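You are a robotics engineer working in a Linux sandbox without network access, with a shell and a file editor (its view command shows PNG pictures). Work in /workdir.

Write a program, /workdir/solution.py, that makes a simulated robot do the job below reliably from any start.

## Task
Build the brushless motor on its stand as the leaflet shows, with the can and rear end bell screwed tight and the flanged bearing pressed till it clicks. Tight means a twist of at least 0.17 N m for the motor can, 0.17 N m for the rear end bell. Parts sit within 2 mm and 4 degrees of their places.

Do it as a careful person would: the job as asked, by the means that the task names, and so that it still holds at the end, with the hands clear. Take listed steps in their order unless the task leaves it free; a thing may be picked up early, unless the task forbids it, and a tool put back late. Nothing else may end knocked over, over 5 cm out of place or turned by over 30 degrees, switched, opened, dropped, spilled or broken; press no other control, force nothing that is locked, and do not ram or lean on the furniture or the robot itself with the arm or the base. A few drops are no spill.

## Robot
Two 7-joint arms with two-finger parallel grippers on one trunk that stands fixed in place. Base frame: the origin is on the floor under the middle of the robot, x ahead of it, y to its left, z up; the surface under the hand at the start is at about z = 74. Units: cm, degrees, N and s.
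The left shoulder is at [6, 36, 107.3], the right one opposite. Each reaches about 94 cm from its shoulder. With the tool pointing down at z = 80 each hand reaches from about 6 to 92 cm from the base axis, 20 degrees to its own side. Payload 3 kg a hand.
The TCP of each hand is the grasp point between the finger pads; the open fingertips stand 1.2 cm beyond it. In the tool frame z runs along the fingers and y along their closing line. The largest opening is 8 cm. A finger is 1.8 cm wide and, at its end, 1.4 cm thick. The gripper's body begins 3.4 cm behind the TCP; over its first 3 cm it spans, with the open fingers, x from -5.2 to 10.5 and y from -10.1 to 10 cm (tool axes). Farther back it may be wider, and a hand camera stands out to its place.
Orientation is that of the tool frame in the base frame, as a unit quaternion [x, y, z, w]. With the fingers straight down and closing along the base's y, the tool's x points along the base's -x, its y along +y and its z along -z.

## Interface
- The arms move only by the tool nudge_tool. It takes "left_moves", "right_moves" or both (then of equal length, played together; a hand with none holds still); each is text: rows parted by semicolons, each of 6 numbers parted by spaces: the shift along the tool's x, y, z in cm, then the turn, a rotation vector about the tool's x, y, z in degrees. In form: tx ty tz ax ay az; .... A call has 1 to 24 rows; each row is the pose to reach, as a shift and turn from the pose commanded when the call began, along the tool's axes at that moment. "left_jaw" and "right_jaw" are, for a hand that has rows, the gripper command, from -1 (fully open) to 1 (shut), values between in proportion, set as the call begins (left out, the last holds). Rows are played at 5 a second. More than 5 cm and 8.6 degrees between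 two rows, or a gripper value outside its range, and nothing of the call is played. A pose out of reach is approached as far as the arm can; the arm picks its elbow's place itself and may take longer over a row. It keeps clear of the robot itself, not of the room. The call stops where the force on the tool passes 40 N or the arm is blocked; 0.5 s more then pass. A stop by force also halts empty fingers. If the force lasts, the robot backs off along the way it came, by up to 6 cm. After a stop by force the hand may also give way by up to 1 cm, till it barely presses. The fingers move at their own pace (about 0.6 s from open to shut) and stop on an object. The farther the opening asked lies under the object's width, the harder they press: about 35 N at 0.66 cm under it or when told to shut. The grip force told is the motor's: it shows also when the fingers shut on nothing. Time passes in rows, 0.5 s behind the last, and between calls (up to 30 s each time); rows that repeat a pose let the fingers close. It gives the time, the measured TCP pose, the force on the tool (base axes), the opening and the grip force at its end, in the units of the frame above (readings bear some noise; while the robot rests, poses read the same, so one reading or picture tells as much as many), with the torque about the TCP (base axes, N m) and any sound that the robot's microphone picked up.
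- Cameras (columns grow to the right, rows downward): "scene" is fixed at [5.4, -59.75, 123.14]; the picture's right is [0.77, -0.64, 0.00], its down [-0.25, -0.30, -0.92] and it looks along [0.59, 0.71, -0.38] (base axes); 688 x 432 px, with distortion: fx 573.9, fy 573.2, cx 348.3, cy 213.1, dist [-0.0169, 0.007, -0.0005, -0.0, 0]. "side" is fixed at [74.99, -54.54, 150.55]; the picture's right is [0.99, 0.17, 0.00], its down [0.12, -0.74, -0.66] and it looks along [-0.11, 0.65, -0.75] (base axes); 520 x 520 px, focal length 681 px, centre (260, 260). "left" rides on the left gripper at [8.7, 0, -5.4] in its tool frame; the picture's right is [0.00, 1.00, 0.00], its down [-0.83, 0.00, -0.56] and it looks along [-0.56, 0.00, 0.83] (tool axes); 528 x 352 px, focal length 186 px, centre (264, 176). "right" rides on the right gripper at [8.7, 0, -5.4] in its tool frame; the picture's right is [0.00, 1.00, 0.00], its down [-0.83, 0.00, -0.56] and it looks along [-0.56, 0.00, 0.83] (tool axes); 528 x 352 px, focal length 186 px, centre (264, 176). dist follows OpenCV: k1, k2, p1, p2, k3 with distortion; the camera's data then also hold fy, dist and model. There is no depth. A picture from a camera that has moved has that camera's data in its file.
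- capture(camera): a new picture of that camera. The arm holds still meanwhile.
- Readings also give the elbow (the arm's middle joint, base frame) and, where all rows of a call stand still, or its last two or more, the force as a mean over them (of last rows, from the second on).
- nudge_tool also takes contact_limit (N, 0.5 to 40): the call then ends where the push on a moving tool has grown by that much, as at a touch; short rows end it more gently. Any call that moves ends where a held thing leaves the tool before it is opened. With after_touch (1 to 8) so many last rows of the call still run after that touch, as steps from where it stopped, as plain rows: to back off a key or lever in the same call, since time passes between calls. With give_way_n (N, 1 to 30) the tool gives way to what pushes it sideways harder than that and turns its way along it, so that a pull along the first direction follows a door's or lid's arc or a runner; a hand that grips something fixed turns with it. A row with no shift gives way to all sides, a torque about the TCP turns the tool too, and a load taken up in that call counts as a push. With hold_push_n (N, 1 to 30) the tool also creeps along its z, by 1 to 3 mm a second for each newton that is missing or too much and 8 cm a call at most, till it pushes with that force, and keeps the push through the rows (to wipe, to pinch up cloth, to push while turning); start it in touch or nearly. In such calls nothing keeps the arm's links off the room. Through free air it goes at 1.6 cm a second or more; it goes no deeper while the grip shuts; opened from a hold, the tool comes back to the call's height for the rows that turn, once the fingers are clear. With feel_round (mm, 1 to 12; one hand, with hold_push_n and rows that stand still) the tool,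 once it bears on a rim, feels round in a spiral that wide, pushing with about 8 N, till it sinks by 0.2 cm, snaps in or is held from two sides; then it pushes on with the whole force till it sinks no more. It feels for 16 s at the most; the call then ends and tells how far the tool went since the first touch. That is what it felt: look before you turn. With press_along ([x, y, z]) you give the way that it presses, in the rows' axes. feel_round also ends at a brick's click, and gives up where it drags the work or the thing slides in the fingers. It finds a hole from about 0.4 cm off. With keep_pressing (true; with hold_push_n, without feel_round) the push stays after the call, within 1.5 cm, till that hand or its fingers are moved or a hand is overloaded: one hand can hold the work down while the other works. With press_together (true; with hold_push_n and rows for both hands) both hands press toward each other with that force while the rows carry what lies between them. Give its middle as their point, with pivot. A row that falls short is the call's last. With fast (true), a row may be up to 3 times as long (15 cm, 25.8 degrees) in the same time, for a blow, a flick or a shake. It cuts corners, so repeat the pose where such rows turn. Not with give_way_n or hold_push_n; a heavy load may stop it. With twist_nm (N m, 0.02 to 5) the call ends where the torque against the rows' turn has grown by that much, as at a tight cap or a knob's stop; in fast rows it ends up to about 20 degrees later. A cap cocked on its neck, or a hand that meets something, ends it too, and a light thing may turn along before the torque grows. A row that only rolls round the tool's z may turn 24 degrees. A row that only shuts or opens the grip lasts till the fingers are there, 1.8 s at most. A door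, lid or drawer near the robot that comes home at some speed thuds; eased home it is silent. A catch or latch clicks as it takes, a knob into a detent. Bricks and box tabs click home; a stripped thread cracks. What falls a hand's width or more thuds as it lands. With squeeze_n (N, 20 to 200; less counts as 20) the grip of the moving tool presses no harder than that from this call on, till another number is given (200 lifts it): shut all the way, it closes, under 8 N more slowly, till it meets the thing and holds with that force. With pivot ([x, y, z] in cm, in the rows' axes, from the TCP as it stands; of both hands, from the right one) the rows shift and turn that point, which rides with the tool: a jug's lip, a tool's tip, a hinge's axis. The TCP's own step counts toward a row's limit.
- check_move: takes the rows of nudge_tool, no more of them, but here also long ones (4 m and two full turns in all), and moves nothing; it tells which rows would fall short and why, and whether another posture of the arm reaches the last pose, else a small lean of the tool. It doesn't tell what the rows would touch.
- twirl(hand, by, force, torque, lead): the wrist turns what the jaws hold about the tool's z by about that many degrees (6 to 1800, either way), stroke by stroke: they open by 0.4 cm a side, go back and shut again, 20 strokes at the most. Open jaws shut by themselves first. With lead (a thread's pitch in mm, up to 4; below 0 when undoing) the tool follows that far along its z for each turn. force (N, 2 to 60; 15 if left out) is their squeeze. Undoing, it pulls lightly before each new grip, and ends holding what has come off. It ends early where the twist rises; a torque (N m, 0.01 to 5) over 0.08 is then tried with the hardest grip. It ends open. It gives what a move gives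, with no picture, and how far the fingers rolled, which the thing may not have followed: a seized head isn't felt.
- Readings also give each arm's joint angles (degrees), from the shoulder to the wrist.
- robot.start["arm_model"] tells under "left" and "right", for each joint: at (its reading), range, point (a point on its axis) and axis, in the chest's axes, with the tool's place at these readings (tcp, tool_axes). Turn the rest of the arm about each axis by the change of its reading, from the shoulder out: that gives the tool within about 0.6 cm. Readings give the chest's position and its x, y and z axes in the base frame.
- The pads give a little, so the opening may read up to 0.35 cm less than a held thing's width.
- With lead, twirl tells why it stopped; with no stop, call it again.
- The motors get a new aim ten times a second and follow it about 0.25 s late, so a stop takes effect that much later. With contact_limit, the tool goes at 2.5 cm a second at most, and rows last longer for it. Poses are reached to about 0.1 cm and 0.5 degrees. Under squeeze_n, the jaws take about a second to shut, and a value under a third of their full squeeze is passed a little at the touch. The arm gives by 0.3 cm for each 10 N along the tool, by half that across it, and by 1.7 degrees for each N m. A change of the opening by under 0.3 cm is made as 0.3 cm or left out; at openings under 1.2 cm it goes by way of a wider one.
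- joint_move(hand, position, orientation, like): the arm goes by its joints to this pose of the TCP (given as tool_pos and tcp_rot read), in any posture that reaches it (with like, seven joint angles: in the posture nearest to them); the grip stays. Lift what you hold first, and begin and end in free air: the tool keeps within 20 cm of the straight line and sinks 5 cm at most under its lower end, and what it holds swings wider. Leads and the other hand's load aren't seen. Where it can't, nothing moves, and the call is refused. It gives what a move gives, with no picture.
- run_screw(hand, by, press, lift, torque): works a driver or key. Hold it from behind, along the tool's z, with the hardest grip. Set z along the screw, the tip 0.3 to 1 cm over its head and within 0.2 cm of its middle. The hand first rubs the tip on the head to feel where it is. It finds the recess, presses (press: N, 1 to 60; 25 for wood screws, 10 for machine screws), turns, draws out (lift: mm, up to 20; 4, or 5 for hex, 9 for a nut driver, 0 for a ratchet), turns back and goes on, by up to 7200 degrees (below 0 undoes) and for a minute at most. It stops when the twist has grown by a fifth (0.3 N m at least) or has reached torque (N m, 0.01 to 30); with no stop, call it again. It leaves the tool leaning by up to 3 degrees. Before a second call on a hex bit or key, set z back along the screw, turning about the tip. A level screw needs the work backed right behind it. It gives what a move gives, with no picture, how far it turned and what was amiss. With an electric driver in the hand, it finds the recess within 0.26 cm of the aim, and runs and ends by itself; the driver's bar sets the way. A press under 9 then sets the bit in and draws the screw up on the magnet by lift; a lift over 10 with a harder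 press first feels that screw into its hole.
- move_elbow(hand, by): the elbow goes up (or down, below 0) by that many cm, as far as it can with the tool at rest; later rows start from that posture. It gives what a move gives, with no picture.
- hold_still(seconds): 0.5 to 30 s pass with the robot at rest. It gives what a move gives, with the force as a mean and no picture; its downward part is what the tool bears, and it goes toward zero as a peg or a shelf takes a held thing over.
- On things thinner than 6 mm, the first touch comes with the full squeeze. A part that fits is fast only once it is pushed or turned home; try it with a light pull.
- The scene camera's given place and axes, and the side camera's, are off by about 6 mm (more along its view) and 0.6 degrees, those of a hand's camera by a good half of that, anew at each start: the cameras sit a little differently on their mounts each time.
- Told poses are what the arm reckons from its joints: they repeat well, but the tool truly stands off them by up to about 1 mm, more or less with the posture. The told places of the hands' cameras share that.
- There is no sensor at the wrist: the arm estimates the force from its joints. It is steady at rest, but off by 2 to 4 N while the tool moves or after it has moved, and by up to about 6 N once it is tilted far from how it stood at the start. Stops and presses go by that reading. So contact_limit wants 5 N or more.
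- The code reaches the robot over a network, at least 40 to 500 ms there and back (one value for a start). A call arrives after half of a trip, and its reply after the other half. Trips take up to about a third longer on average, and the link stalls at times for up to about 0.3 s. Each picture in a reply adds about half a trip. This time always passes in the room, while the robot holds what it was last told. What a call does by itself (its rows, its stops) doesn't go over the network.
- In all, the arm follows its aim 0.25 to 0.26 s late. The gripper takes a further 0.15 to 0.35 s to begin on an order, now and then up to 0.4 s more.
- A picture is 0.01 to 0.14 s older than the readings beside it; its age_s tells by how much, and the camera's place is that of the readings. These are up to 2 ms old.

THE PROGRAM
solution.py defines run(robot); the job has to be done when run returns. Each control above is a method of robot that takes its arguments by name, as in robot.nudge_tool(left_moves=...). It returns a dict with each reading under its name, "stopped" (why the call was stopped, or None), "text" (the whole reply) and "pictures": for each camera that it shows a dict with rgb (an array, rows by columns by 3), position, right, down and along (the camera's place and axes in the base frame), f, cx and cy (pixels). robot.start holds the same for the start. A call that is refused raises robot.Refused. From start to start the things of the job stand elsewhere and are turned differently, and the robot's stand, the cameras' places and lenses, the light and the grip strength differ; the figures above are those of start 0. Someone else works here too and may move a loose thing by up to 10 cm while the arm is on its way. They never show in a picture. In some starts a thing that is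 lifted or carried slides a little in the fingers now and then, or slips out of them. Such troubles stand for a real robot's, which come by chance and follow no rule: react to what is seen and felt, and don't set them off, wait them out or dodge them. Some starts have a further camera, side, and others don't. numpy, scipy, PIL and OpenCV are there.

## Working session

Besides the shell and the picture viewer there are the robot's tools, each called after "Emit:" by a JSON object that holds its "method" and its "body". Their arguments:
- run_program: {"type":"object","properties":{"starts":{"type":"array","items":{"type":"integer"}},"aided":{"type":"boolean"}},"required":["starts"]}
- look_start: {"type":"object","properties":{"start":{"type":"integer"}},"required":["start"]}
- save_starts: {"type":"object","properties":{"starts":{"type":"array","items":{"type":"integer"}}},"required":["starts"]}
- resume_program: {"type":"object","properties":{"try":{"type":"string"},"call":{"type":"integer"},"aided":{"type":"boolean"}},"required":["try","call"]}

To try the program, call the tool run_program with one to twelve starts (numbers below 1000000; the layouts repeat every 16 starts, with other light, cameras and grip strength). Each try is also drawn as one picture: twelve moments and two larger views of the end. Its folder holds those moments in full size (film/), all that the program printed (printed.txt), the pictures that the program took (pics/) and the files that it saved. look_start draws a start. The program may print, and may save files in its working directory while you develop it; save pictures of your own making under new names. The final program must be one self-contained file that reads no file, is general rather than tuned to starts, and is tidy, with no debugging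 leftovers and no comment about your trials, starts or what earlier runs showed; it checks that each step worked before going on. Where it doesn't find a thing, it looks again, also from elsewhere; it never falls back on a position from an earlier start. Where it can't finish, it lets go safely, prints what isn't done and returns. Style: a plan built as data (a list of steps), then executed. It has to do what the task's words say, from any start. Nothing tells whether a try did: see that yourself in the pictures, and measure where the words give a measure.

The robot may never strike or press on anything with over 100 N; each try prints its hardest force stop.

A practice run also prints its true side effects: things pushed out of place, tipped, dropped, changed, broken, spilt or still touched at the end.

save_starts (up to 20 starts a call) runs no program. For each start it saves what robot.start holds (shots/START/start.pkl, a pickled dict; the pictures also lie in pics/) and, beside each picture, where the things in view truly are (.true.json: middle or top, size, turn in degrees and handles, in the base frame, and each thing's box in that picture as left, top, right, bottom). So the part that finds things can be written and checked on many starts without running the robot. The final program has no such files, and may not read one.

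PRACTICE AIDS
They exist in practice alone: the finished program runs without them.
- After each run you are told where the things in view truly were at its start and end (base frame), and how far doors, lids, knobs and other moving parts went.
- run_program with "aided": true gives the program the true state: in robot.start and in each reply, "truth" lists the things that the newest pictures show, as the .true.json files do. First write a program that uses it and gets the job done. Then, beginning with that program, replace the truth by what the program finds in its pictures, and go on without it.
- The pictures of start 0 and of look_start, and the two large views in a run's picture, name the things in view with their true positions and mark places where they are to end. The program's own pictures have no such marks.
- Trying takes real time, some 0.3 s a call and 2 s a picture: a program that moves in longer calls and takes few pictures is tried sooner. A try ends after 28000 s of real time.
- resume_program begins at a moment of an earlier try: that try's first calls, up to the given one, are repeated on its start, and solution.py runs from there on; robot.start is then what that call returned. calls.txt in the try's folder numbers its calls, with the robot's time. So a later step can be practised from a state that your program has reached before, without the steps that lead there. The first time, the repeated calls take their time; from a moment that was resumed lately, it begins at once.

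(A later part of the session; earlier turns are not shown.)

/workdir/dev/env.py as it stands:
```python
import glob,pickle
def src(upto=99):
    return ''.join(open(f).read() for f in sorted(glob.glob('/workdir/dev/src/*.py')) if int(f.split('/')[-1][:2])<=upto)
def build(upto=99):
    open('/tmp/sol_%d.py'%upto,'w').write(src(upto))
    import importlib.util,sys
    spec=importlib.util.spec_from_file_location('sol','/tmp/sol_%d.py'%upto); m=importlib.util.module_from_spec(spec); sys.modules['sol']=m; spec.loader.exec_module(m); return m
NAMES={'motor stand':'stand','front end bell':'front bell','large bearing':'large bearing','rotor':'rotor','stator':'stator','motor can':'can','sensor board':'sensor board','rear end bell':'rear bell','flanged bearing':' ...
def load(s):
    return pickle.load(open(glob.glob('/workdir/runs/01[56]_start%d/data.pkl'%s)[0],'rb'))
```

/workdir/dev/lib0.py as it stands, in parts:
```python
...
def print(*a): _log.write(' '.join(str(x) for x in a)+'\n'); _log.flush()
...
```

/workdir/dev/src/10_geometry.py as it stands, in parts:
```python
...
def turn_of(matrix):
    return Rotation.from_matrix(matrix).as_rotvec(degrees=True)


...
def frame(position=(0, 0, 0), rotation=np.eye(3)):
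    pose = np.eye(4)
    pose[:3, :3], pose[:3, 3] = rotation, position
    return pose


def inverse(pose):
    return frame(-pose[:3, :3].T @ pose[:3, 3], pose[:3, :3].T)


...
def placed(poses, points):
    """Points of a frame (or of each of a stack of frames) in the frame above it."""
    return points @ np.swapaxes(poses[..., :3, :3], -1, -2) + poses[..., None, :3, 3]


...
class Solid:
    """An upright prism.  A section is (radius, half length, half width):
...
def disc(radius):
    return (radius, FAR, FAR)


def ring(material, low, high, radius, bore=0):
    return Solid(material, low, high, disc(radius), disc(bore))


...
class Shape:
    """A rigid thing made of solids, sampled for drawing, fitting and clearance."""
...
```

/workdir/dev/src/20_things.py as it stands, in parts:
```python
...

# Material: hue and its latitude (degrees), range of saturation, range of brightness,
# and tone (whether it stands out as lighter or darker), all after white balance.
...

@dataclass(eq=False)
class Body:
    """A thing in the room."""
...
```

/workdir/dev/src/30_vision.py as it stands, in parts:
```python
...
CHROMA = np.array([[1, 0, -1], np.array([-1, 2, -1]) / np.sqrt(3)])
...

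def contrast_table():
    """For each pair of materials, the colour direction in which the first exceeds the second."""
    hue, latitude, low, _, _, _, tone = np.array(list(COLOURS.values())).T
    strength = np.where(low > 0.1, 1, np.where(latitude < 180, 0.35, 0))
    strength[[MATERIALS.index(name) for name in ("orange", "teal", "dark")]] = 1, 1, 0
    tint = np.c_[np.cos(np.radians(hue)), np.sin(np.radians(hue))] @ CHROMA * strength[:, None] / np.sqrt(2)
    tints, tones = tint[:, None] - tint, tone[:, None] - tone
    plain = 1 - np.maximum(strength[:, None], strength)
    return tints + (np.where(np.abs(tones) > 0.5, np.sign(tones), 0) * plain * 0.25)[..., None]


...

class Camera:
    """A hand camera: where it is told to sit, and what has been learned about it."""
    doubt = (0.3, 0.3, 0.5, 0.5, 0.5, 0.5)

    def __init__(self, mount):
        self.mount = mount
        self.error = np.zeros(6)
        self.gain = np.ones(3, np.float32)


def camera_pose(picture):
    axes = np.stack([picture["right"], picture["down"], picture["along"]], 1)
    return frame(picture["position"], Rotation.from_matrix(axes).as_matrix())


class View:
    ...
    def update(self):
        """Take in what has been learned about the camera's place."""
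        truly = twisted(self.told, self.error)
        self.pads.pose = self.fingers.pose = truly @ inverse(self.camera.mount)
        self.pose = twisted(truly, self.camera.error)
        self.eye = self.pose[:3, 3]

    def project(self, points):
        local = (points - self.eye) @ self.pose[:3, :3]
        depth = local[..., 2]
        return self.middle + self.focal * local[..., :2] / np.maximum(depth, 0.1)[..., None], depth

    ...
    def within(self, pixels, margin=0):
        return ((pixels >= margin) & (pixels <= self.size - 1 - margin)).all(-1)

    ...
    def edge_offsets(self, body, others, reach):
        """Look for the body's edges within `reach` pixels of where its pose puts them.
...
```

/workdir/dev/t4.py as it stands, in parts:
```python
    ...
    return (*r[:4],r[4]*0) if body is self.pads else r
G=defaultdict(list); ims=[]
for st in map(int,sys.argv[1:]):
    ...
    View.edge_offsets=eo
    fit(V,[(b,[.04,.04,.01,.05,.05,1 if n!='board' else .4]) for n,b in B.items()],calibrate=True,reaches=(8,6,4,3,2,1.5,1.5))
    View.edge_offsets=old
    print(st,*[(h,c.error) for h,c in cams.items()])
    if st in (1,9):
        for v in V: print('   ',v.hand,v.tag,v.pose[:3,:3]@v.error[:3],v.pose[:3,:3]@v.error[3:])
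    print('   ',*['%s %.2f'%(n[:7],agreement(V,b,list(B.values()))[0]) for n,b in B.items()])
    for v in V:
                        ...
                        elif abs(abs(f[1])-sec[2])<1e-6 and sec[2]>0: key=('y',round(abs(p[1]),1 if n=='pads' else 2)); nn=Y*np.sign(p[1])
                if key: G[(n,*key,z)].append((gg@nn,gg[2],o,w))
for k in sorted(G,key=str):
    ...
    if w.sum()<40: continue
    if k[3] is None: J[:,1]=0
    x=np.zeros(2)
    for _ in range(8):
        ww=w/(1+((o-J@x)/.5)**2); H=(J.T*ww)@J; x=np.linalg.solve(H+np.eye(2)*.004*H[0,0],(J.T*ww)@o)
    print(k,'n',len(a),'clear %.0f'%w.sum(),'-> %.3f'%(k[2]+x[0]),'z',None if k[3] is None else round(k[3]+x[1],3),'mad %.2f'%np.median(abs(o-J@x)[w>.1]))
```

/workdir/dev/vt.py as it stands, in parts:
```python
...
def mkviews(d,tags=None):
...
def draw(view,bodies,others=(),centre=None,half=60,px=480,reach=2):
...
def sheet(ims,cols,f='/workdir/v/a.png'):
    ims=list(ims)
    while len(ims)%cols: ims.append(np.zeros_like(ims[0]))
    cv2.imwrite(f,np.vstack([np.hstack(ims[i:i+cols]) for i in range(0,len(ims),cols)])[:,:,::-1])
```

```bash
cd /workdir/dev && python - <<'E'
s=open('src/20_things.py').read()
a=s.index('# Material: hue'); b=s.index('@dataclass')
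s=s[:a]+'''# Material: hue and its latitude (degrees), range of saturation and range of brightness after
# white balance, and for the plain ones a tone (how light they are beside each other).
COLOURS = {
    "other": (0, 180, 1, 2, 0, 300, 0.5),
    "table": (120, 22, 0.05, 0.14, 45, 160, 0),
    "board": (180, 20, 0.045, 0.11, 85, 220, 1),
    "paper": (0, 180, -1, 0.04, 100, 300, 1),
    "steel": (0, 180, -1, 0.05, 65, 300, 0.5),
    "dark": (185, 45, 0.015, 0.16, 0, 80, -1),
    "black": (0, 180, -1, 0.12, 0, 45, -2),
    "red": (-34, 11, 0.25, 1, 15, 220, None),
    "gold": (16, 12, 0.12, 1, 30, 260, None),
    "blue": (187, 14, 0.22, 1, 20, 220, None),
    "copper": (-13, 11, 0.15, 1, 25, 220, None),
    "orange": (-9, 14, 0.06, 1, 45, 220, None),
    "green": (107, 16, 0.16, 1, 15, 130, None),
    "teal": (140, 22, 0.035, 1, 45, 220, None),
}
MATERIALS = list(COLOURS)

SHAPES = {
    "stand": Shape(
        Solid("dark", -1.9, -0.7, (5.65, 4.51, 3.8)),
        Solid("dark", -0.7, 1.3, (FAR, 2.82, 2.47), disc(0.65)),
        Solid("dark", 1.3, 1.88, (FAR, 2.82, 2.47), (FAR, 2.57, 2.17)),
        ring("black", -0.7, 1.29, 0.65, 0.63)),
    "front bell": Shape(
        Solid("red", -0.8, 0.07, (2.49, FAR, 2.09), disc(0.5)),
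        ring("steel", 0.1, 0.72, 2.08, 2.03),
        ring("red", 0.07, 0.37, 2.03, 0.5),
        ring("red", 0.37, 0.8, 2.03, 1.15), spacing=0.2),
    "large bearing": Shape(
        ring("steel", -0.35, 0.35, 1.1, 0.93),
        ring("orange", -0.35, 0.35, 0.93, 0.56),
        ring("steel", -0.35, 0.35, 0.56, 0.43),
        ring("black", -0.34, 0.34, 0.43, 0.42), spacing=0.12),
    "rotor": Shape(
        ring("steel", -5, 5, 0.39),
        ring("dark", -1.3, 2.6, 1.12),
        ring("gold", 2.6, 3.9, 0.78), spacing=0.2),
    "stator": Shape(
        ring("dark", -1.8, 1.8, 1.99, 1.27),
        ring("copper", 1.8, 2.22, 1.93, 1.3), ring("copper", 2.22, 2.35, 1.78, 1.38),
        ring("copper", -2.22, -1.8, 1.93, 1.3), ring("copper", -2.35, -2.22, 1.78, 1.38), spacing=0.25),
    "can": Shape(
        ring("blue", -3.15, 2.55, 2.5, 2.1),
        ring("steel", 2.6, 3.05, 2.08, 2.03),
        ring("blue", 2.55, 3.15, 2.03, 1.3)),
    "sensor board": Shape(
        ring("green", -0.22, -0.1, 2.0, 0.8),
        ring("black", -0.1, 0.22, 1.14, 0.8), spacing=0.2),
    "rear bell": Shape(
        ring("gold", -0.87, 0.42, 2.49, 2.1),
        ring("gold", 0.42, 0.61, 2.49, 0.46),
        ring("gold", 0.61, 0.88, 2.49, 0.85), spacing=0.25),
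    "flanged bearing": Shape(
        ring("steel", -0.35, 0.35, 0.8, 0.7), ring("steel", 0.2, 0.35, 0.95, 0.8),
        ring("teal", -0.35, 0.35, 0.7, 0.5),
        ring("steel", -0.35, 0.35, 0.5, 0.4),
        ring("black", -0.34, 0.34, 0.4, 0.39), spacing=0.1),
    "board": Shape(Solid("board", -0.02, 0, (24.9, 14, 21)), Solid("dark", -0.8, -0.02, (24.9, 14, 21)), spacing=1.0),
    "table": Shape(box("table", (-60, 60), (-70, 70), (-3, 0)), spacing=10),
}

LEAFLET_LEAN = 30


def finger_shapes(opening):
    """The pads of a hand, and what else of it stands in its camera's view."""
    pads, rest = [], [box("other", (-2.2, 2.1), (-10.2, 10.2), (-6, -3.5))]
    for side in (-1, 1):
        def across(inner, outer):
            return side * (opening / 2 + inner), side * (opening / 2 + outer)
        pads.append(box("black", (-0.88, 0.88), across(0.25, 0.85), (-0.6, 1.0)))
        rest += [box("black", (-0.89, 0.89), across(-0.05, 0.25), (-0.61, 1.01)),
                 box("steel", (-0.87, 0.87), across(0.85, 1.3), (-0.65, 0.99)),
                 box("steel", (-0.87, 0.87), across(1.0, 2.0), (-1.7, -0.65)),
                 box("other", (-1.05, 1.05), across(1.3, 2.6), (-2.6, -1.4)),
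                 box("other", (-1.1, 1.1), across(0.9, 2.9), (-3.5, -2.6))]
    return Shape(*pads, spacing=0.15), Shape(*rest, spacing=3)


'''+s[b:]
open('src/20_things.py','w').write(s)
s=open('src/30_vision.py').read()
a=s.index('def contrast_table'); b=s.index('class Camera')
s=s[:a]+'''def contrast(first, second):
    """The colour direction in which one material exceeds another; zero where none can be trusted."""
    def tint(colour):
        hue = np.radians(colour[0])
        return np.array([np.cos(hue), np.sin(hue)]) @ CHROMA / np.sqrt(2) * (colour[-1] is None)
    if first[-1] is None or second[-1] is None:
        return tint(first) - tint(second)
    return np.full(3, 0.25 * np.sign(first[-1] - second[-1]) * (abs(first[-1] - second[-1]) > 0.6))


CONTRAST = np.array([[contrast(first, second) for second in COLOURS.values()] for first in COLOURS.values()])


'''+s[b:]
s=s.replace('doubt = (0.3, 0.3, 0.5, 0.5, 0.5, 0.5)','doubt = (0.25, 0.25, 0.6, 0.3, 0.3, 0.3)')
open('src/30_vision.py','w').write(s)
s=open('t4.py').read()
s=s.replace("calibrate=True,","others=[TB],calibrate=True,").replace("G=defaultdict(list)","TB=Body('table',SHAPES['table'],frame((70,0,74))); G=defaultdict(list)").replace("list(B.values())","[TB,*B.values()]").replace("if st in (1,9):","if 0:").replace("print(k,'n'","print(*k,'n'").replace("    print(st,*[(h","    pickle.dump({h:c.error for h,c in cams.items()},open('/tmp/cal%d.pkl'%st,'wb'))\n    if 0: print(st,*[(h")
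s=s.replace("if k[3] is None: J[:,1]=0","if k[3] is None: J[:,1]=0\n    if k[0]=='pads' and k[1]=='x' and k[3] is not None: J[:,0]*=1e-3").replace("np.eye(2)*.004*H[0,0]","np.eye(2)*.004*H.trace()").replace("[TB,*B.values()],2.5)","[TB,*B.values()],2.5 if n!='pads' else 4)")
s=s.replace("                if key: G[","                if n=='pads' and z is None: key=('y',round(abs(p[1]),2)); nn=Y*np.sign(p[1])\n                if key: G[")
s+='''
v=V[3]; ims=[draw(v,[v.pads],centre=placed(v.tool,np.array([[0,s*4.5,0]]))[0],half=40) for v in (V[3],V[7]) for s in (-1,1)]
for n in ('stand','rotor','stand','rotor'):
    b=B[n]; vs=[v for v in V if v.within(v.project(b.centre)[0],50) and v.project(b.centre)[0][1]<200]
    v=sorted(vs,key=lambda v:np.linalg.norm(v.eye-b.centre))[len(ims)>5]
    ims.append(draw(v,[b],[TB,*B.values()],half=186*b.shape.extent*1.05/v.project(b.centre)[1]))
sheet(ims,4)
'''
open('t4.py','w').write(s)
E
python t4.py 0 1 6 9 2 3 4 5 11 12
```

```text
    stand 0.72 front b 0.86 large b 0.86 rotor 0.86 stator 0.78 sensor  0.65 flanged 0.53 board 0.93
    stand 0.84 front b 0.74 large b 0.85 rotor 0.83 stator 0.77 sensor  0.71 rear be 0.94 flanged 0.69 board 0.86
    stand 0.84 front b 0.82 large b 0.89 rotor 0.83 sensor  0.68 rear be 0.94 flanged 0.52 board 0.90
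    stand 0.69 front b 0.84 large b 0.83 rotor 0.86 stator 0.76 sensor  0.68 rear be 0.96 flanged 0.61 board 0.85
    stand 0.78 large b 0.88 rotor 0.86 stator 0.79 sensor  0.68 rear be 0.95 flanged 0.44 board 0.92
    stand 0.72 front b 0.74 large b 0.87 rotor 0.87 stator 0.77 sensor  0.68 flanged 0.44 board 0.89
    stand 0.69 front b 0.81 large b 0.86 rotor 0.90 stator 0.76 sensor  0.67 flanged 0.58 board 0.89
    stand 0.90 front b 0.82 large b 0.87 rotor 0.88 stator 0.79 sensor  0.67 rear be 0.97 flanged 0.55 board 0.94
    stand 0.88 large b 0.92 rotor 0.89 stator 0.78 sensor  0.70 rear be 0.98 flanged 0.53 board 0.93
    stand 0.80 front b 0.76 large b 0.84 rotor 0.87 stator 0.76 sensor  0.66 rear be 0.90 flanged 0.36 board 0.93
board r 24.9 -0.02 n 330 clear 319 -> 24.928 z -0.015 mad 0.10
board r 24.9 0.0 n 166 clear 161 -> 24.923 z -0.011 mad 0.09
board x 14.0 -0.02 n 18210 clear 16847 -> 14.003 z -0.022 mad 0.09
board x 14.0 -0.8 n 858 clear 112 -> 14.205 z -0.841 mad 0.54
board x 14.0 0.0 n 9213 clear 8513 -> 14.003 z -0.019 mad 0.09
board y 21.0 -0.02 n 11660 clear 11251 -> 21.005 z -0.023 mad 0.08
board y 21.0 -0.8 n 718 clear 135 -> 21.222 z -0.529 mad 0.63
board y 21.0 0.0 n 5844 clear 5638 -> 21.005 z -0.022 mad 0.09
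flanged bearing r 0.39 None n 536 clear 102 -> 0.357 z None mad 0.24
flanged bearing r 0.39 -0.34 n 794 clear 321 -> 0.269 z -0.291 mad 0.77
flanged bearing r 0.39 0.34 n 2883 clear 1005 -> 0.373 z 0.336 mad 0.23
flanged bearing r 0.4 None n 976 clear 170 -> 0.363 z None mad 0.20
flanged bearing r 0.4 -0.34 n 807 clear 299 -> 0.269 z -0.298 mad 0.84
flanged bearing r 0.4 -0.35 n 820 clear 314 -> 0.272 z -0.303 mad 0.82
flanged bearing r 0.4 0.34 n 3331 clear 1200 -> 0.382 z 0.329 mad 0.25
flanged bearing r 0.4 0.35 n 3336 clear 1208 -> 0.380 z 0.332 mad 0.25
flanged bearing r 0.5 None n 862 clear 67 -> 0.429 z None mad 0.27
flanged bearing r 0.5 0.35 n 10184 clear 1633 -> 0.467 z 0.38 mad 0.48
flanged bearing r 0.7 None n 918 clear 52 -> 0.702 z None mad 0.15
flanged bearing r 0.7 0.35 n 12932 clear 1491 -> 0.697 z 0.369 mad 0.23
flanged bearing r 0.8 0.2 n 1015 clear 55 -> 0.835 z 0.195 mad 0.26
front bell r 0.5 -0.8 n 252 clear 175 -> 0.540 z -0.609 mad 1.03
front bell r 0.5 0.37 n 246 clear 201 -> 0.488 z 0.326 mad 0.22
front bell r 2.03 None n 528 clear 266 -> 2.009 z None mad 0.78
front bell r 2.03 0.07 n 1534 clear 802 -> 2.150 z 0.159 mad 0.17
front bell r 2.03 0.1 n 245 clear 96 -> 2.208 z 0.182 mad 0.19
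front bell r 2.03 0.37 n 478 clear 358 -> 1.994 z 0.399 mad 0.63
front bell r 2.03 0.72 n 4589 clear 3129 -> 2.022 z 0.719 mad 0.33
front bell r 2.03 0.8 n 4570 clear 3096 -> 2.025 z 0.789 mad 0.24
front bell r 2.08 None n 399 clear 59 -> 2.168 z None mad 0.27
front bell r 2.08 0.1 n 3348 clear 1882 -> 2.152 z 0.17 mad 0.21
front bell r 2.08 0.72 n 3062 clear 1265 -> 2.067 z 0.729 mad 0.16
front bell r 2.49 None n 501 clear 278 -> 2.470 z None mad 0.21
front bell r 2.49 -0.8 n 2477 clear 1665 -> 2.447 z -0.788 mad 0.24
front bell r 2.49 0.07 n 2134 clear 1418 -> 2.494 z 0.047 mad 0.19
front bell y 2.09 -0.8 n 1420 clear 997 -> 2.070 z -0.782 mad 0.26
front bell y 2.09 0.07 n 416 clear 195 -> 2.081 z 0.09 mad 0.30
large bearing r 0.42 None n 244 clear 63 -> 0.367 z None mad 0.19
large bearing r 0.42 -0.34 n 815 clear 388 -> 0.298 z -0.619 mad 1.02
large bearing r 0.42 0.34 n 2794 clear 1196 -> 0.365 z 0.315 mad 0.24
large bearing r 0.43 None n 704 clear 170 -> 0.374 z None mad 0.19
large bearing r 0.43 -0.34 n 801 clear 380 -> 0.306 z -0.618 mad 1.02
large bearing r 0.43 -0.35 n 793 clear 377 -> 0.307 z -0.628 mad 1.02
large bearing r 0.43 0.34 n 2807 clear 1202 -> 0.366 z 0.315 mad 0.23
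large bearing r 0.43 0.35 n 2814 clear 1207 -> 0.366 z 0.315 mad 0.23
large bearing r 0.56 None n 968 clear 232 -> 0.553 z None mad 0.25
large bearing r 0.56 0.35 n 9004 clear 3833 -> 0.558 z 0.369 mad 0.31
large bearing r 0.93 None n 1166 clear 300 -> 0.917 z None mad 0.17
large bearing r 0.93 0.35 n 14330 clear 6633 -> 0.929 z 0.38 mad 0.25
pads x -0.88 -0.6 n 1480 clear 1344 -> -0.880 z -0.558 mad 1.37
pads x 0.88 1.0 n 1480 clear 1470 -> 0.880 z 0.908 mad 0.85
pads y 4.84 None n 300 clear 300 -> 4.902 z None mad 1.47
pads y 4.85 None n 1927 clear 1927 -> 4.906 z None mad 1.43
pads y 4.86 None n 733 clear 732 -> 4.887 z None mad 1.73
rear bell r 0.46 None n 103 clear 54 -> 0.429 z None mad 0.23
rear bell r 0.46 0.42 n 858 clear 700 -> 0.447 z 0.508 mad 0.21
rear bell r 0.46 0.61 n 882 clear 725 -> 0.448 z 0.606 mad 0.22
rear bell r 2.49 None n 598 clear 430 -> 2.480 z None mad 0.23
rear bell r 2.49 -0.87 n 2546 clear 2001 -> 2.441 z -0.884 mad 0.32
rear bell r 2.49 0.42 n 660 clear 509 -> 2.490 z 0.508 mad 0.16
rear bell r 2.49 0.61 n 1230 clear 896 -> 2.494 z 0.648 mad 0.13
rear bell r 2.49 0.88 n 3386 clear 2662 -> 2.485 z 0.861 mad 0.13
rotor r 0.39 None n 604 clear 257 -> 0.372 z None mad 0.27
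rotor r 0.39 3.9 n 188 clear 120 -> 0.363 z 3.9 mad 0.25
rotor r 0.39 5.0 n 309 clear 234 -> 0.363 z 4.947 mad 0.27
rotor r 0.78 None n 1099 clear 758 -> 0.776 z None mad 0.19
rotor r 0.78 2.6 n 1669 clear 1274 -> 0.783 z 2.512 mad 0.24
rotor r 0.78 3.9 n 1291 clear 873 -> 0.789 z 3.831 mad 0.23
rotor r 1.12 None n 3105 clear 2104 -> 1.115 z None mad 0.15
rotor r 1.12 -1.3 n 2670 clear 1846 -> 1.110 z -1.239 mad 0.24
rotor r 1.12 2.6 n 1513 clear 1016 -> 1.123 z 2.457 mad 0.25
sensor board r 0.8 -0.1 n 3992 clear 675 -> 0.703 z -0.054 mad 0.27
sensor board r 0.8 -0.22 n 1752 clear 574 -> 0.684 z 0.446 mad 0.88
sensor board r 0.8 0.22 n 1837 clear 1299 -> 0.696 z 0.127 mad 0.18
sensor board r 1.14 None n 224 clear 107 -> 1.124 z None mad 0.33
sensor board r 1.14 -0.1 n 2932 clear 2022 -> 1.134 z 0.037 mad 0.28
sensor board r 1.14 0.22 n 3185 clear 1996 -> 1.137 z 0.187 mad 0.26
sensor board r 2.0 -0.1 n 6269 clear 3309 -> 1.993 z -0.096 mad 0.21
sensor board r 2.0 -0.22 n 5355 clear 3421 -> 1.992 z -0.175 mad 0.22
stand r 0.63 -0.7 n 157 clear 89 -> 0.640 z -0.926 mad 0.72
stand r 0.63 1.29 n 2203 clear 1863 -> 0.646 z 1.285 mad 0.18
stand r 0.65 -0.7 n 148 clear 89 -> 0.666 z -0.926 mad 0.77
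stand r 0.65 1.29 n 2617 clear 2324 -> 0.660 z 1.291 mad 0.20
stand r 0.65 1.3 n 2593 clear 2301 -> 0.660 z 1.291 mad 0.19
stand r 5.65 None n 189 clear 123 -> 5.661 z None mad 0.21
stand r 5.65 -0.7 n 412 clear 291 -> 5.677 z -0.61 mad 0.21
stand r 5.65 -1.9 n 341 clear 286 -> 5.595 z -1.847 mad 0.22
stand x 2.82 None n 272 clear 221 -> 2.797 z None mad 0.29
stand x 2.82 1.88 n 989 clear 821 -> 2.815 z 1.839 mad 0.65
stand x 4.51 None n 129 clear 86 -> 4.514 z None mad 0.25
stand x 4.51 -0.7 n 1857 clear 1360 -> 4.584 z -0.589 mad 0.24
stand x 4.51 -1.9 n 1952 clear 1576 -> 4.509 z -1.881 mad 0.18
stand y 2.47 1.88 n 1301 clear 1113 -> 2.457 z 1.771 mad 0.70
stand y 3.8 None n 167 clear 108 -> 3.809 z None mad 0.20
stand y 3.8 -0.7 n 1819 clear 1264 -> 3.868 z -0.596 mad 0.19
stand y 3.8 -1.9 n 2497 clear 2005 -> 3.803 z -1.893 mad 0.24
stator r 1.27 -1.8 n 321 clear 220 -> 1.344 z -1.887 mad 0.85
stator r 1.27 1.8 n 984 clear 727 -> 1.275 z 1.974 mad 0.31
stator r 1.3 -2.22 n 261 clear 65 -> 1.489 z -2.835 mad 1.07
stator r 1.3 1.8 n 1775 clear 1506 -> 1.294 z 1.945 mad 0.31
stator r 1.3 2.22 n 1017 clear 871 -> 1.297 z 2.224 mad 0.21
stator r 1.38 -2.22 n 62 clear 48 -> 1.435 z -2.16 mad 0.48
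stator r 1.38 2.35 n 1091 clear 911 -> 1.344 z 2.295 mad 0.22
stator r 1.78 -2.22 n 53 clear 46 -> 1.684 z -2.077 mad 0.40
stator r 1.78 -2.35 n 671 clear 513 -> 1.842 z -2.258 mad 0.15
stator r 1.78 2.35 n 963 clear 735 -> 1.784 z 2.316 mad 0.16
stator r 1.93 None n 194 clear 139 -> 1.936 z None mad 0.17
stator r 1.93 -1.8 n 90 clear 50 -> 1.518 z -1.749 mad 0.23
stator r 1.93 -2.22 n 2322 clear 1573 -> 1.995 z -2.126 mad 0.26
stator r 1.93 1.8 n 2798 clear 2324 -> 1.926 z 1.792 mad 0.18
stator r 1.93 2.22 n 2880 clear 2322 -> 1.914 z 2.186 mad 0.15
stator r 1.99 None n 1471 clear 1113 -> 1.971 z None mad 0.22
stator r 1.99 -1.8 n 2758 clear 1737 -> 1.935 z -1.621 mad 0.51
stator r 1.99 1.8 n 900 clear 618 -> 1.992 z 1.781 mad 0.25Traceback (most recent call last):
  File "/workdir/dev/t4.py", line 53, in <module>
    v=sorted(vs,key=lambda v:np.linalg.norm(v.eye-b.centre))[len(ims)>5]
      ~~~~~~~~~~~~~~~~~~~~~~~~~~~~~~~~~~~~~~~~~~~~~~~~~~~~~~^^^^^^^^^^^^
IndexError: list index out of range
```

View /workdir/v/a.png

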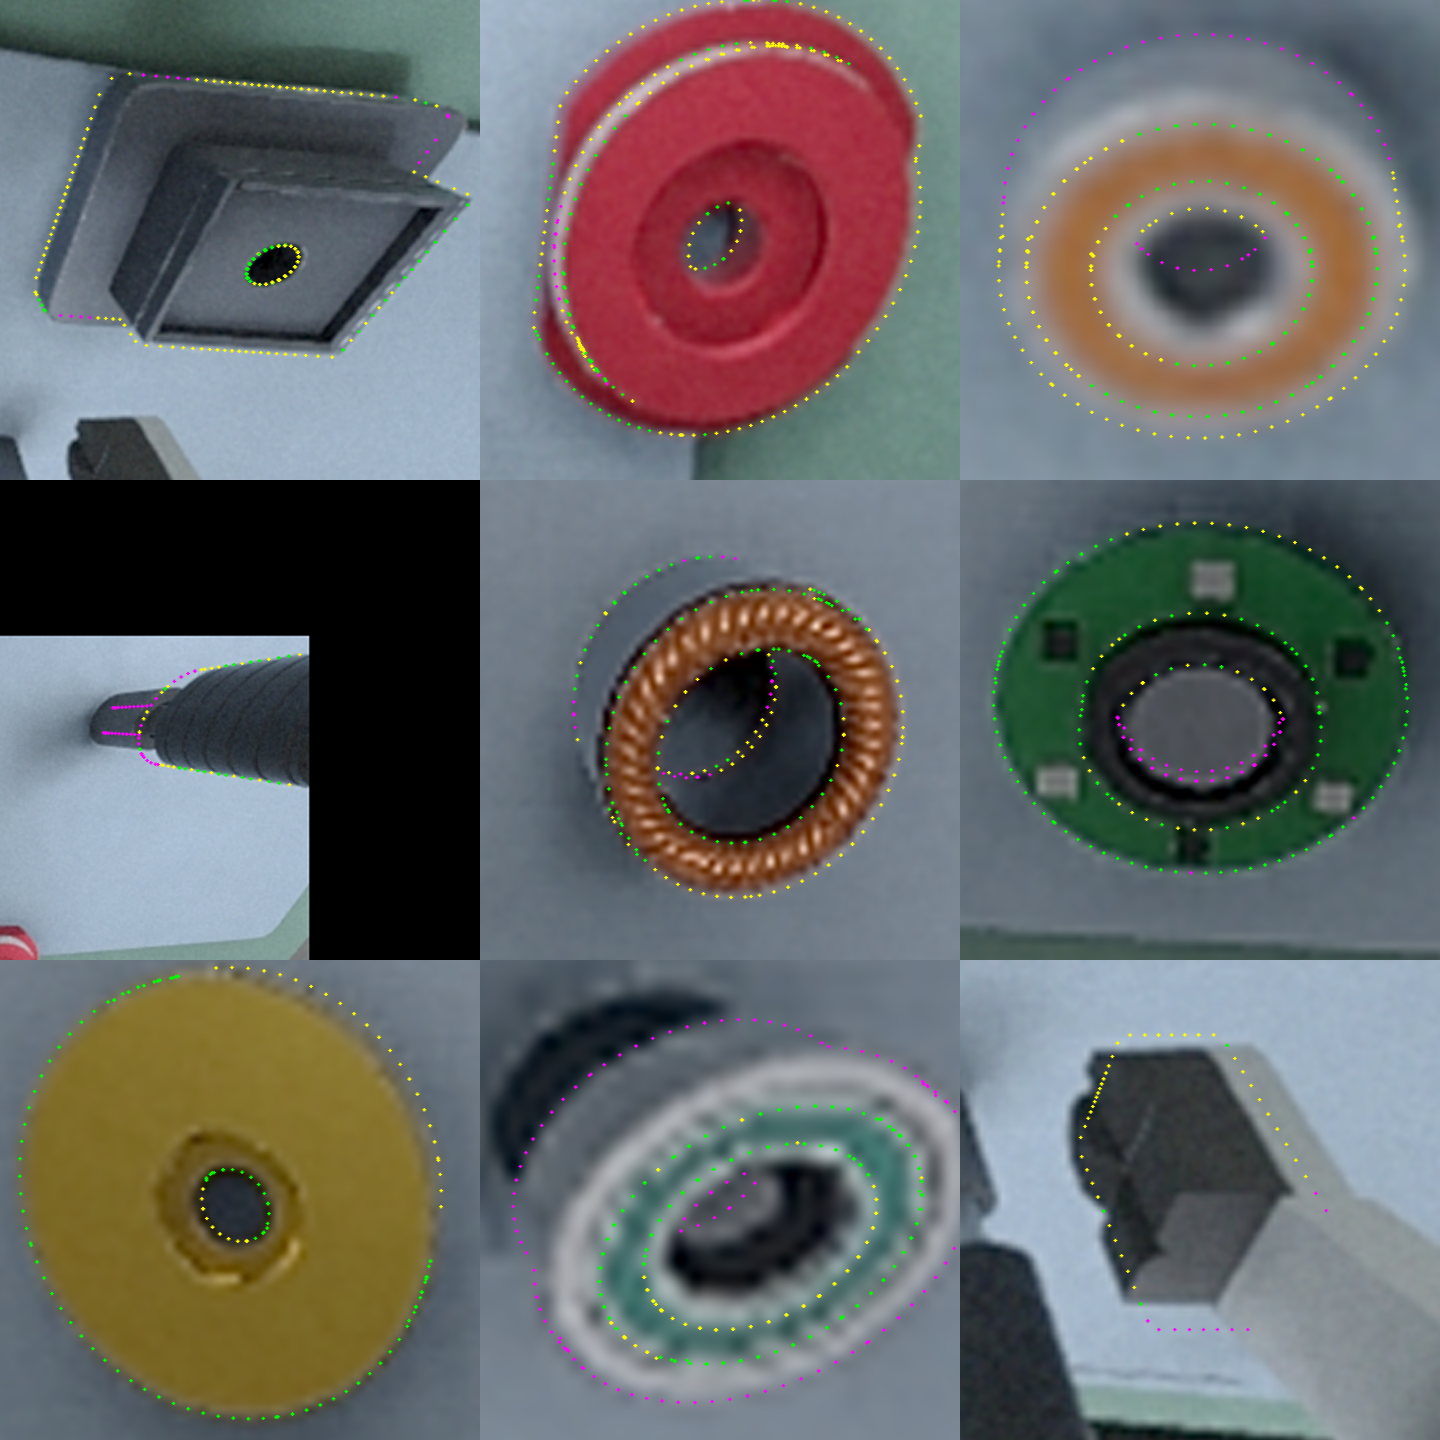

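```bash
cd /workdir/dev && cat > t5.py <<'E'
from vt import *
np.set_printoptions(precision=2,suppress=True,linewidth=200)
ims=[]
for st in (0,1,6,9,2,3,4,5,11,12):
    d=load(st); cams,V=mkviews(d); E=pickle.load(open('/tmp/cal%d.pkl'%st,'rb'))
    for h,c in cams.items():
        c.error=E[h]; out=[]
        for v in V:
            if v.hand!=h: continue
            v.update(); P,sl,off,ln,cl=v.edge_offsets(v.pads,[],5); q=placed(inverse(v.pads.pose),P); g=sl@v.pads.pose[:3,:3]
            r=[]
            for s in (-1,1):
                m=q[:,1]*s>0
                for k,ax,sg in ((m&(abs(q[:,2]-1)<1e-4),2,1),(m&(abs(q[:,2]+.6)<1e-4),2,1),(m&(abs(q[:,2]-.2)<.79),1,1)):
                    r.append(np.median(off[k]/g[k,ax]) if k.any() else np.nan)
            out.append(r)
        print(st,h,np.nanmedian(out,0)*10,'mount',c.mount[:3,3],c.error)
        if st in (0,1): v=[v for v in V if v.hand==h][1]; ims+=[draw(v,[v.pads],centre=placed(v.tool,np.array([[0,s*4.5,0]]))[0],half=40,px=400) for s in (-1,1)]
sheet(ims,4)
E
python t5.py
```

```text
0 left [-0.44  0.5  -1.85 -0.67  0.48 -0.27] mount [ 8.64 -0.13 -5.3 ] [ 0.13 -0.03  0.37  0.49  0.19  0.11]
0 right [-0.18  0.83 -0.65 -0.26  0.64  1.35] mount [ 8.65  0.03 -5.23] [-0.12 -0.13 -0.31  0.04  0.39 -0.02]
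1 left [-0.13  1.14 -1.64 -0.19  1.08 -0.23] mount [ 8.66 -0.1  -5.24] [-0.3   0.14  0.12  0.18 -0.2   0.14]
1 right [ 0.41  1.24 -1.04  0.62  1.3   1.23] mount [ 8.67  0.01 -5.23] [ 0.2  -0.18  0.53  0.1  -0.08 -0.02]
6 left [-1.1  -0.14  0.57 -1.07 -0.02  1.51] mount [ 8.6   0.15 -5.26] [-0.15 -0.25  0.48  0.12 -0.31  0.09]
6 right [-1.67 -0.33 -1.14 -1.77 -0.46  0.2 ] mount [ 8.64 -0.02 -5.32] [-0.03 -0.34 -0.73 -0.04  0.24 -0.23]
9 left [-0.8   0.66  0.67 -1.11  0.5   1.57] mount [ 8.61  0.13 -5.31] [-0.02 -0.15 -0.46  0.02  0.42 -0.1 ]
9 right [-1.46 -0.39 -1.34 -1.23 -0.52  0.48] mount [ 8.63 -0.02 -5.36] [ 0.06 -0.15  0.2   0.04  0.21 -0.28]
2 left [-2.4  -0.9   0.91 -2.36 -0.63  1.  ] mount [ 8.55  0.14 -5.3 ] [-0.01  0.05 -0.28 -0.02  0.05  0.11]
2 right [-0.5   0.62 -1.53 -0.69  0.3   0.3 ] mount [ 8.66 -0.07 -5.23] [ 0.05  0.11 -0.78  0.05 -0.19  0.18]
3 left [-1.76 -0.75 -0.29 -1.76 -0.58  0.81] mount [ 8.59  0.07 -5.29] [-0.08 -0.15  0.53  0.35 -0.14  0.07]
3 right [-0.91  0.42 -0.51 -0.72  0.61 -0.04] mount [ 8.55  0.01 -5.21] [-0.17 -0.29 -0.32  0.16 -0.01  0.22]
4 left [-2.72 -0.98  0.86 -2.59 -0.68  0.64] mount [ 8.54  0.06 -5.32] [ 0.05  0.14 -0.28 -0.09 -0.09  0.05]
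4 right [-1.4  -0.32 -1.41 -1.42 -0.5  -0.2 ] mount [ 8.62 -0.1  -5.28] [-0.27 -0.2   0.06  0.09  0.16  0.32]
5 left [-0.68  0.59 -1.57 -0.71  0.41  0.11] mount [ 8.67 -0.11 -5.31] [-0.17  0.   -0.48 -0.12 -0.4   0.44]
5 right [ 0.28  1.   -1.06  0.24  0.94  1.29] mount [ 8.66  0.   -5.24] [-0.13  0.03  0.11 -0.   -0.09 -0.  ]
11 left [-0.93  0.36  0.62 -0.87  0.56  1.75] mount [ 8.59  0.17 -5.25] [-0.06 -0.09 -0.85 -0.18  0.06  0.33]
11 right [-1.08  0.24 -1.01 -1.09  0.25 -0.22] mount [ 8.56 -0.09 -5.22] [ 0.13  0.04 -0.41  0.2  -0.   -0.06]
12 left [-1.37 -0.37  0.43 -1.51 -0.33  1.59] mount [ 8.61  0.13 -5.31] [-0.36 -0.22  0.01 -0.34 -0.08 -0.  ]
12 right [-1.22  0.24 -1.01 -1.34  0.42 -0.28] mount [ 8.6  -0.06 -5.26] [-0.32  0.32 -0.06 -0.02 -0.07  0.18]
```

View /workdir/v/a.png

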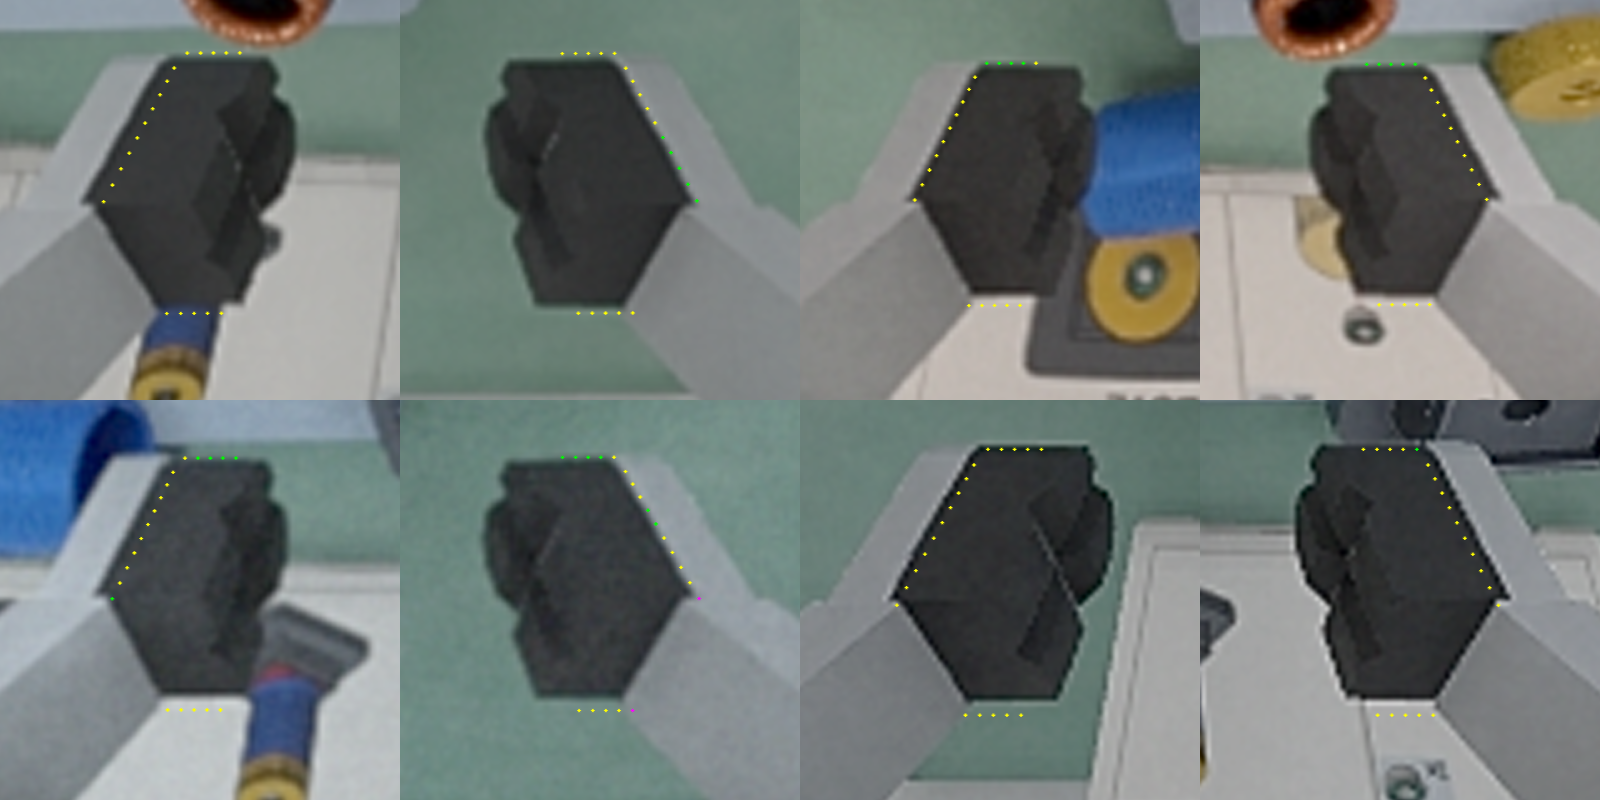

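```bash
cd /workdir/dev && cat > t6.py <<'E'
from vt import *
np.set_printoptions(precision=2,suppress=True,linewidth=200)
def mt(r,pic,h):
    T=frame(r[h+'_tool_pos'],Rotation.from_quat(r[h+'_tcp_rot']).as_matrix()); M=inverse(T)@camera_pose(pic)
    return M[:3,3],turn_of(M[:3,:3])
for st in (0,6):
    d=load(st)
    for v in d['views']:
        if v['hand']=='left': print(st,v['tag'],*mt(v['read'],v['pic'],'left'),v['pic']['age_s'],v['read']['left_tool_pos'])
for st in range(16):
    r=pickle.load(open('/workdir/shots/%d/start.pkl'%st,'rb'))
    print(st,*mt(r,r['pictures']['left'],'left'),*mt(r,r['pictures']['right'],'right'))
E
python t6.py
```

```text
0 over [ 8.64 -0.13 -5.3 ] [-26.85 -26.89  87.14] 0.049 [49.99, 15.06, 103.99]
0 A [ 8.65 -0.14 -5.29] [-26.87 -26.96  87.1 ] 0.031 [55.79, 15.41, 92.05]
0 D [ 8.82  0.01 -5.32] [-26.67 -27.    87.18] 0.042 [61.76, 22.37, 91.98]
0 B [ 8.54  0.   -5.3 ] [-26.87 -26.73  87.15] 0.02 [59.75, 18.37, 91.98]
0 C [ 8.69  0.14 -5.3 ] [-26.79 -26.81  87.04] 0.04 [60.73, 15.41, 92.02]
0 cal [ 8.66  0.13 -5.29] [-26.81 -26.76  87.12] 0.046 [66.7, 21.64, 83.5]
0 cal [ 8.52  0.02 -5.31] [-26.9  -26.73  87.22] 0.023 [66.7, 21.57, 83.52]
0 cal [ 8.63 -0.15 -5.34] [-26.81 -26.92  87.16] 0.047 [66.72, 21.6, 83.5]
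0 cal [ 8.76 -0.05 -5.28] [-26.69 -26.85  87.1 ] 0.031 [66.76, 21.57, 83.56]
0 cal [ 8.63 -0.16 -5.31] [-26.92 -26.86  87.04] 0.042 [66.71, 21.62, 88.01]
0 cal [ 8.66 -0.14 -5.28] [-26.85 -26.93  87.06] 0.016 [69.71, 21.61, 88.11]
6 over [ 8.6   0.15 -5.26] [-26.74 -26.94  87.09] 0.124 [49.97, 14.96, 103.98]
6 A [ 8.6   0.08 -5.3 ] [-26.78 -27.    87.01] 0.121 [62.3, 8.88, 91.95]
6 D [ 8.56 -0.08 -5.31] [-26.72 -26.86  87.22] 0.121 [68.21, 15.87, 92.01]
6 B [ 8.75  0.03 -5.32] [-26.84 -26.8   86.83] 0.13 [66.27, 11.9, 91.97]
6 C [ 8.72 -0.12 -5.3 ] [-26.96 -26.79  86.79] 0.136 [67.34, 8.92, 91.98]
6 cal [ 8.73 -0.12 -5.33] [-26.81 -26.76  87.12] 0.129 [74.01, 14.78, 83.47]
6 cal [ 8.77  0.07 -5.29] [-26.72 -26.83  87.24] 0.112 [74.02, 14.73, 83.51]
6 cal [ 8.59  0.16 -5.33] [-26.78 -26.93  87.27] 0.132 [73.99, 14.81, 83.44]
6 cal [ 8.56 -0.02 -5.32] [-26.8  -26.93  87.3 ] 0.128 [73.99, 14.82, 83.51]
6 cal [ 8.57  0.08 -5.33] [-26.78 -26.65  86.97] 0.117 [74.01, 14.8, 88.01]
6 cal [ 8.59  0.03 -5.35] [-26.76 -26.75  87.07] 0.111 [77.0, 14.86, 87.97]
0 [ 8.66 -0.16 -5.31] [-26.87 -26.92  87.11] [ 8.72 -0.02 -5.27] [-26.84 -26.88  87.06]
1 [ 8.72 -0.1  -5.32] [-26.77 -26.76  87.05] [ 8.67  0.04 -5.29] [-26.73 -26.75  87.1 ]
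2 [ 8.57  0.04 -5.3 ] [-26.82 -26.82  87.04] [ 8.66 -0.05 -5.31] [-26.75 -26.72  87.07]
3 [ 8.6   0.12 -5.3 ] [-26.77 -26.83  87.  ] [ 8.64 -0.02 -5.28] [-26.81 -26.85  87.01]
4 [ 8.56  0.09 -5.31] [-26.78 -26.82  87.  ] [ 8.64 -0.05 -5.28] [-26.81 -26.78  86.98]
5 [ 8.64 -0.08 -5.3 ] [-26.77 -26.79  87.01] [ 8.7   0.   -5.28] [-26.75 -26.77  87.04]
6 [ 8.62  0.08 -5.31] [-26.78 -26.79  87.11] [ 8.64 -0.05 -5.28] [-26.82 -26.78  87.08]
7 [ 8.72  0.07 -5.31] [-26.9  -26.78  86.95] [ 8.47  0.05 -5.1 ] [-26.87 -26.78  87.05]
8 [ 8.61  0.07 -5.29] [-26.68 -26.84  87.15] [ 8.63 -0.02 -5.27] [-26.65 -26.81  87.13]
9 [ 8.62  0.11 -5.35] [-26.68 -26.91  87.13] [ 8.64 -0.05 -5.29] [-26.74 -26.85  87.08]
10 [ 8.76  0.02 -5.32] [-26.72 -26.76  87.06] [ 8.65  0.05 -5.26] [-26.75 -26.77  87.04]
11 [ 8.57  0.11 -5.31] [-26.85 -26.86  87.07] [ 8.62 -0.05 -5.26] [-26.87 -26.84  87.06]
12 [ 8.59  0.05 -5.32] [-26.72 -26.84  86.99] [ 8.64 -0.06 -5.3 ] [-26.74 -26.86  87.  ]
13 [ 8.7   0.09 -5.32] [-26.82 -26.67  87.1 ] [ 8.62  0.06 -5.28] [-26.79 -26.76  87.16]
14 [ 8.56 -0.06 -5.31] [-26.75 -26.81  87.12] [ 8.72 -0.03 -5.27] [-26.7  -26.73  87.11]
15 [ 8.5  -0.01 -5.31] [-26.84 -26.73  87.13] [ 8.64 -0.05 -5.26] [-26.87 -26.74  87.06]
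```

```bash
cd /workdir/dev && cat > t6.py <<'E'
from vt import *
np.set_printoptions(precision=3,suppress=True,linewidth=200)
Ms=[];Rs=[]
for st in range(16):
    d=load(st)
    for h in ('left','right'):
        A=[];b=[];rr=[]
        for v in d['views']:
            if v['hand']!=h: continue
            r=v['read']; T=frame(r[h+'_tool_pos'],Rotation.from_quat(r[h+'_tcp_rot']).as_matrix()); C=camera_pose(v['pic'])
            A.append(np.c_[T[:3,:3],np.eye(3)[:,:2]]); b.append(C[:3,3]-T[:3,3]); Rs.append(T[:3,:3].T@C[:3,:3])
        A=np.concatenate(A);b=np.concatenate(b); x=np.linalg.lstsq(A,b,rcond=None)[0]; Ms.append(x)
        if st<5: print(st,h,x,(A@x-b).std())
print(np.mean(Ms,0),np.std(Ms,0)); print(Rotation.from_matrix(Rs).mean().as_matrix())
E
python t6.py
```

```text
0 left [ 8.665 -0.002 -5.301  0.02  -0.136] 0.016175393356799045
0 right [ 8.644 -0.011 -5.263 -0.051 -0.001] 0.020581874647540764
1 left [ 8.658 -0.005 -5.298 -0.081 -0.083] 0.02376713523660437
1 right [ 8.656 -0.006 -5.282 -0.025  0.03 ] 0.019195064672162407
2 left [ 8.663 -0.    -5.259  0.086  0.063] 0.0418759681500816
2 right [ 8.647  0.011 -5.271 -0.019 -0.074] 0.027795180174261136
3 left [ 8.669 -0.03  -5.294  0.08   0.092] 0.03184798848442944
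3 right [ 8.647  0.019 -5.218  0.053 -0.019] 0.053326426030948164
4 left [ 8.649 -0.015 -5.3    0.097  0.078] 0.014341258598014864
4 right [ 8.678  0.    -5.253  0.039 -0.049] 0.03463244567241045
[ 8.654  0.001 -5.276  0.017  0.006] [0.027 0.013 0.043 0.054 0.073]
[[-0.    -0.827 -0.563]
 [ 1.    -0.    -0.   ]
 [ 0.    -0.563  0.827]]
```

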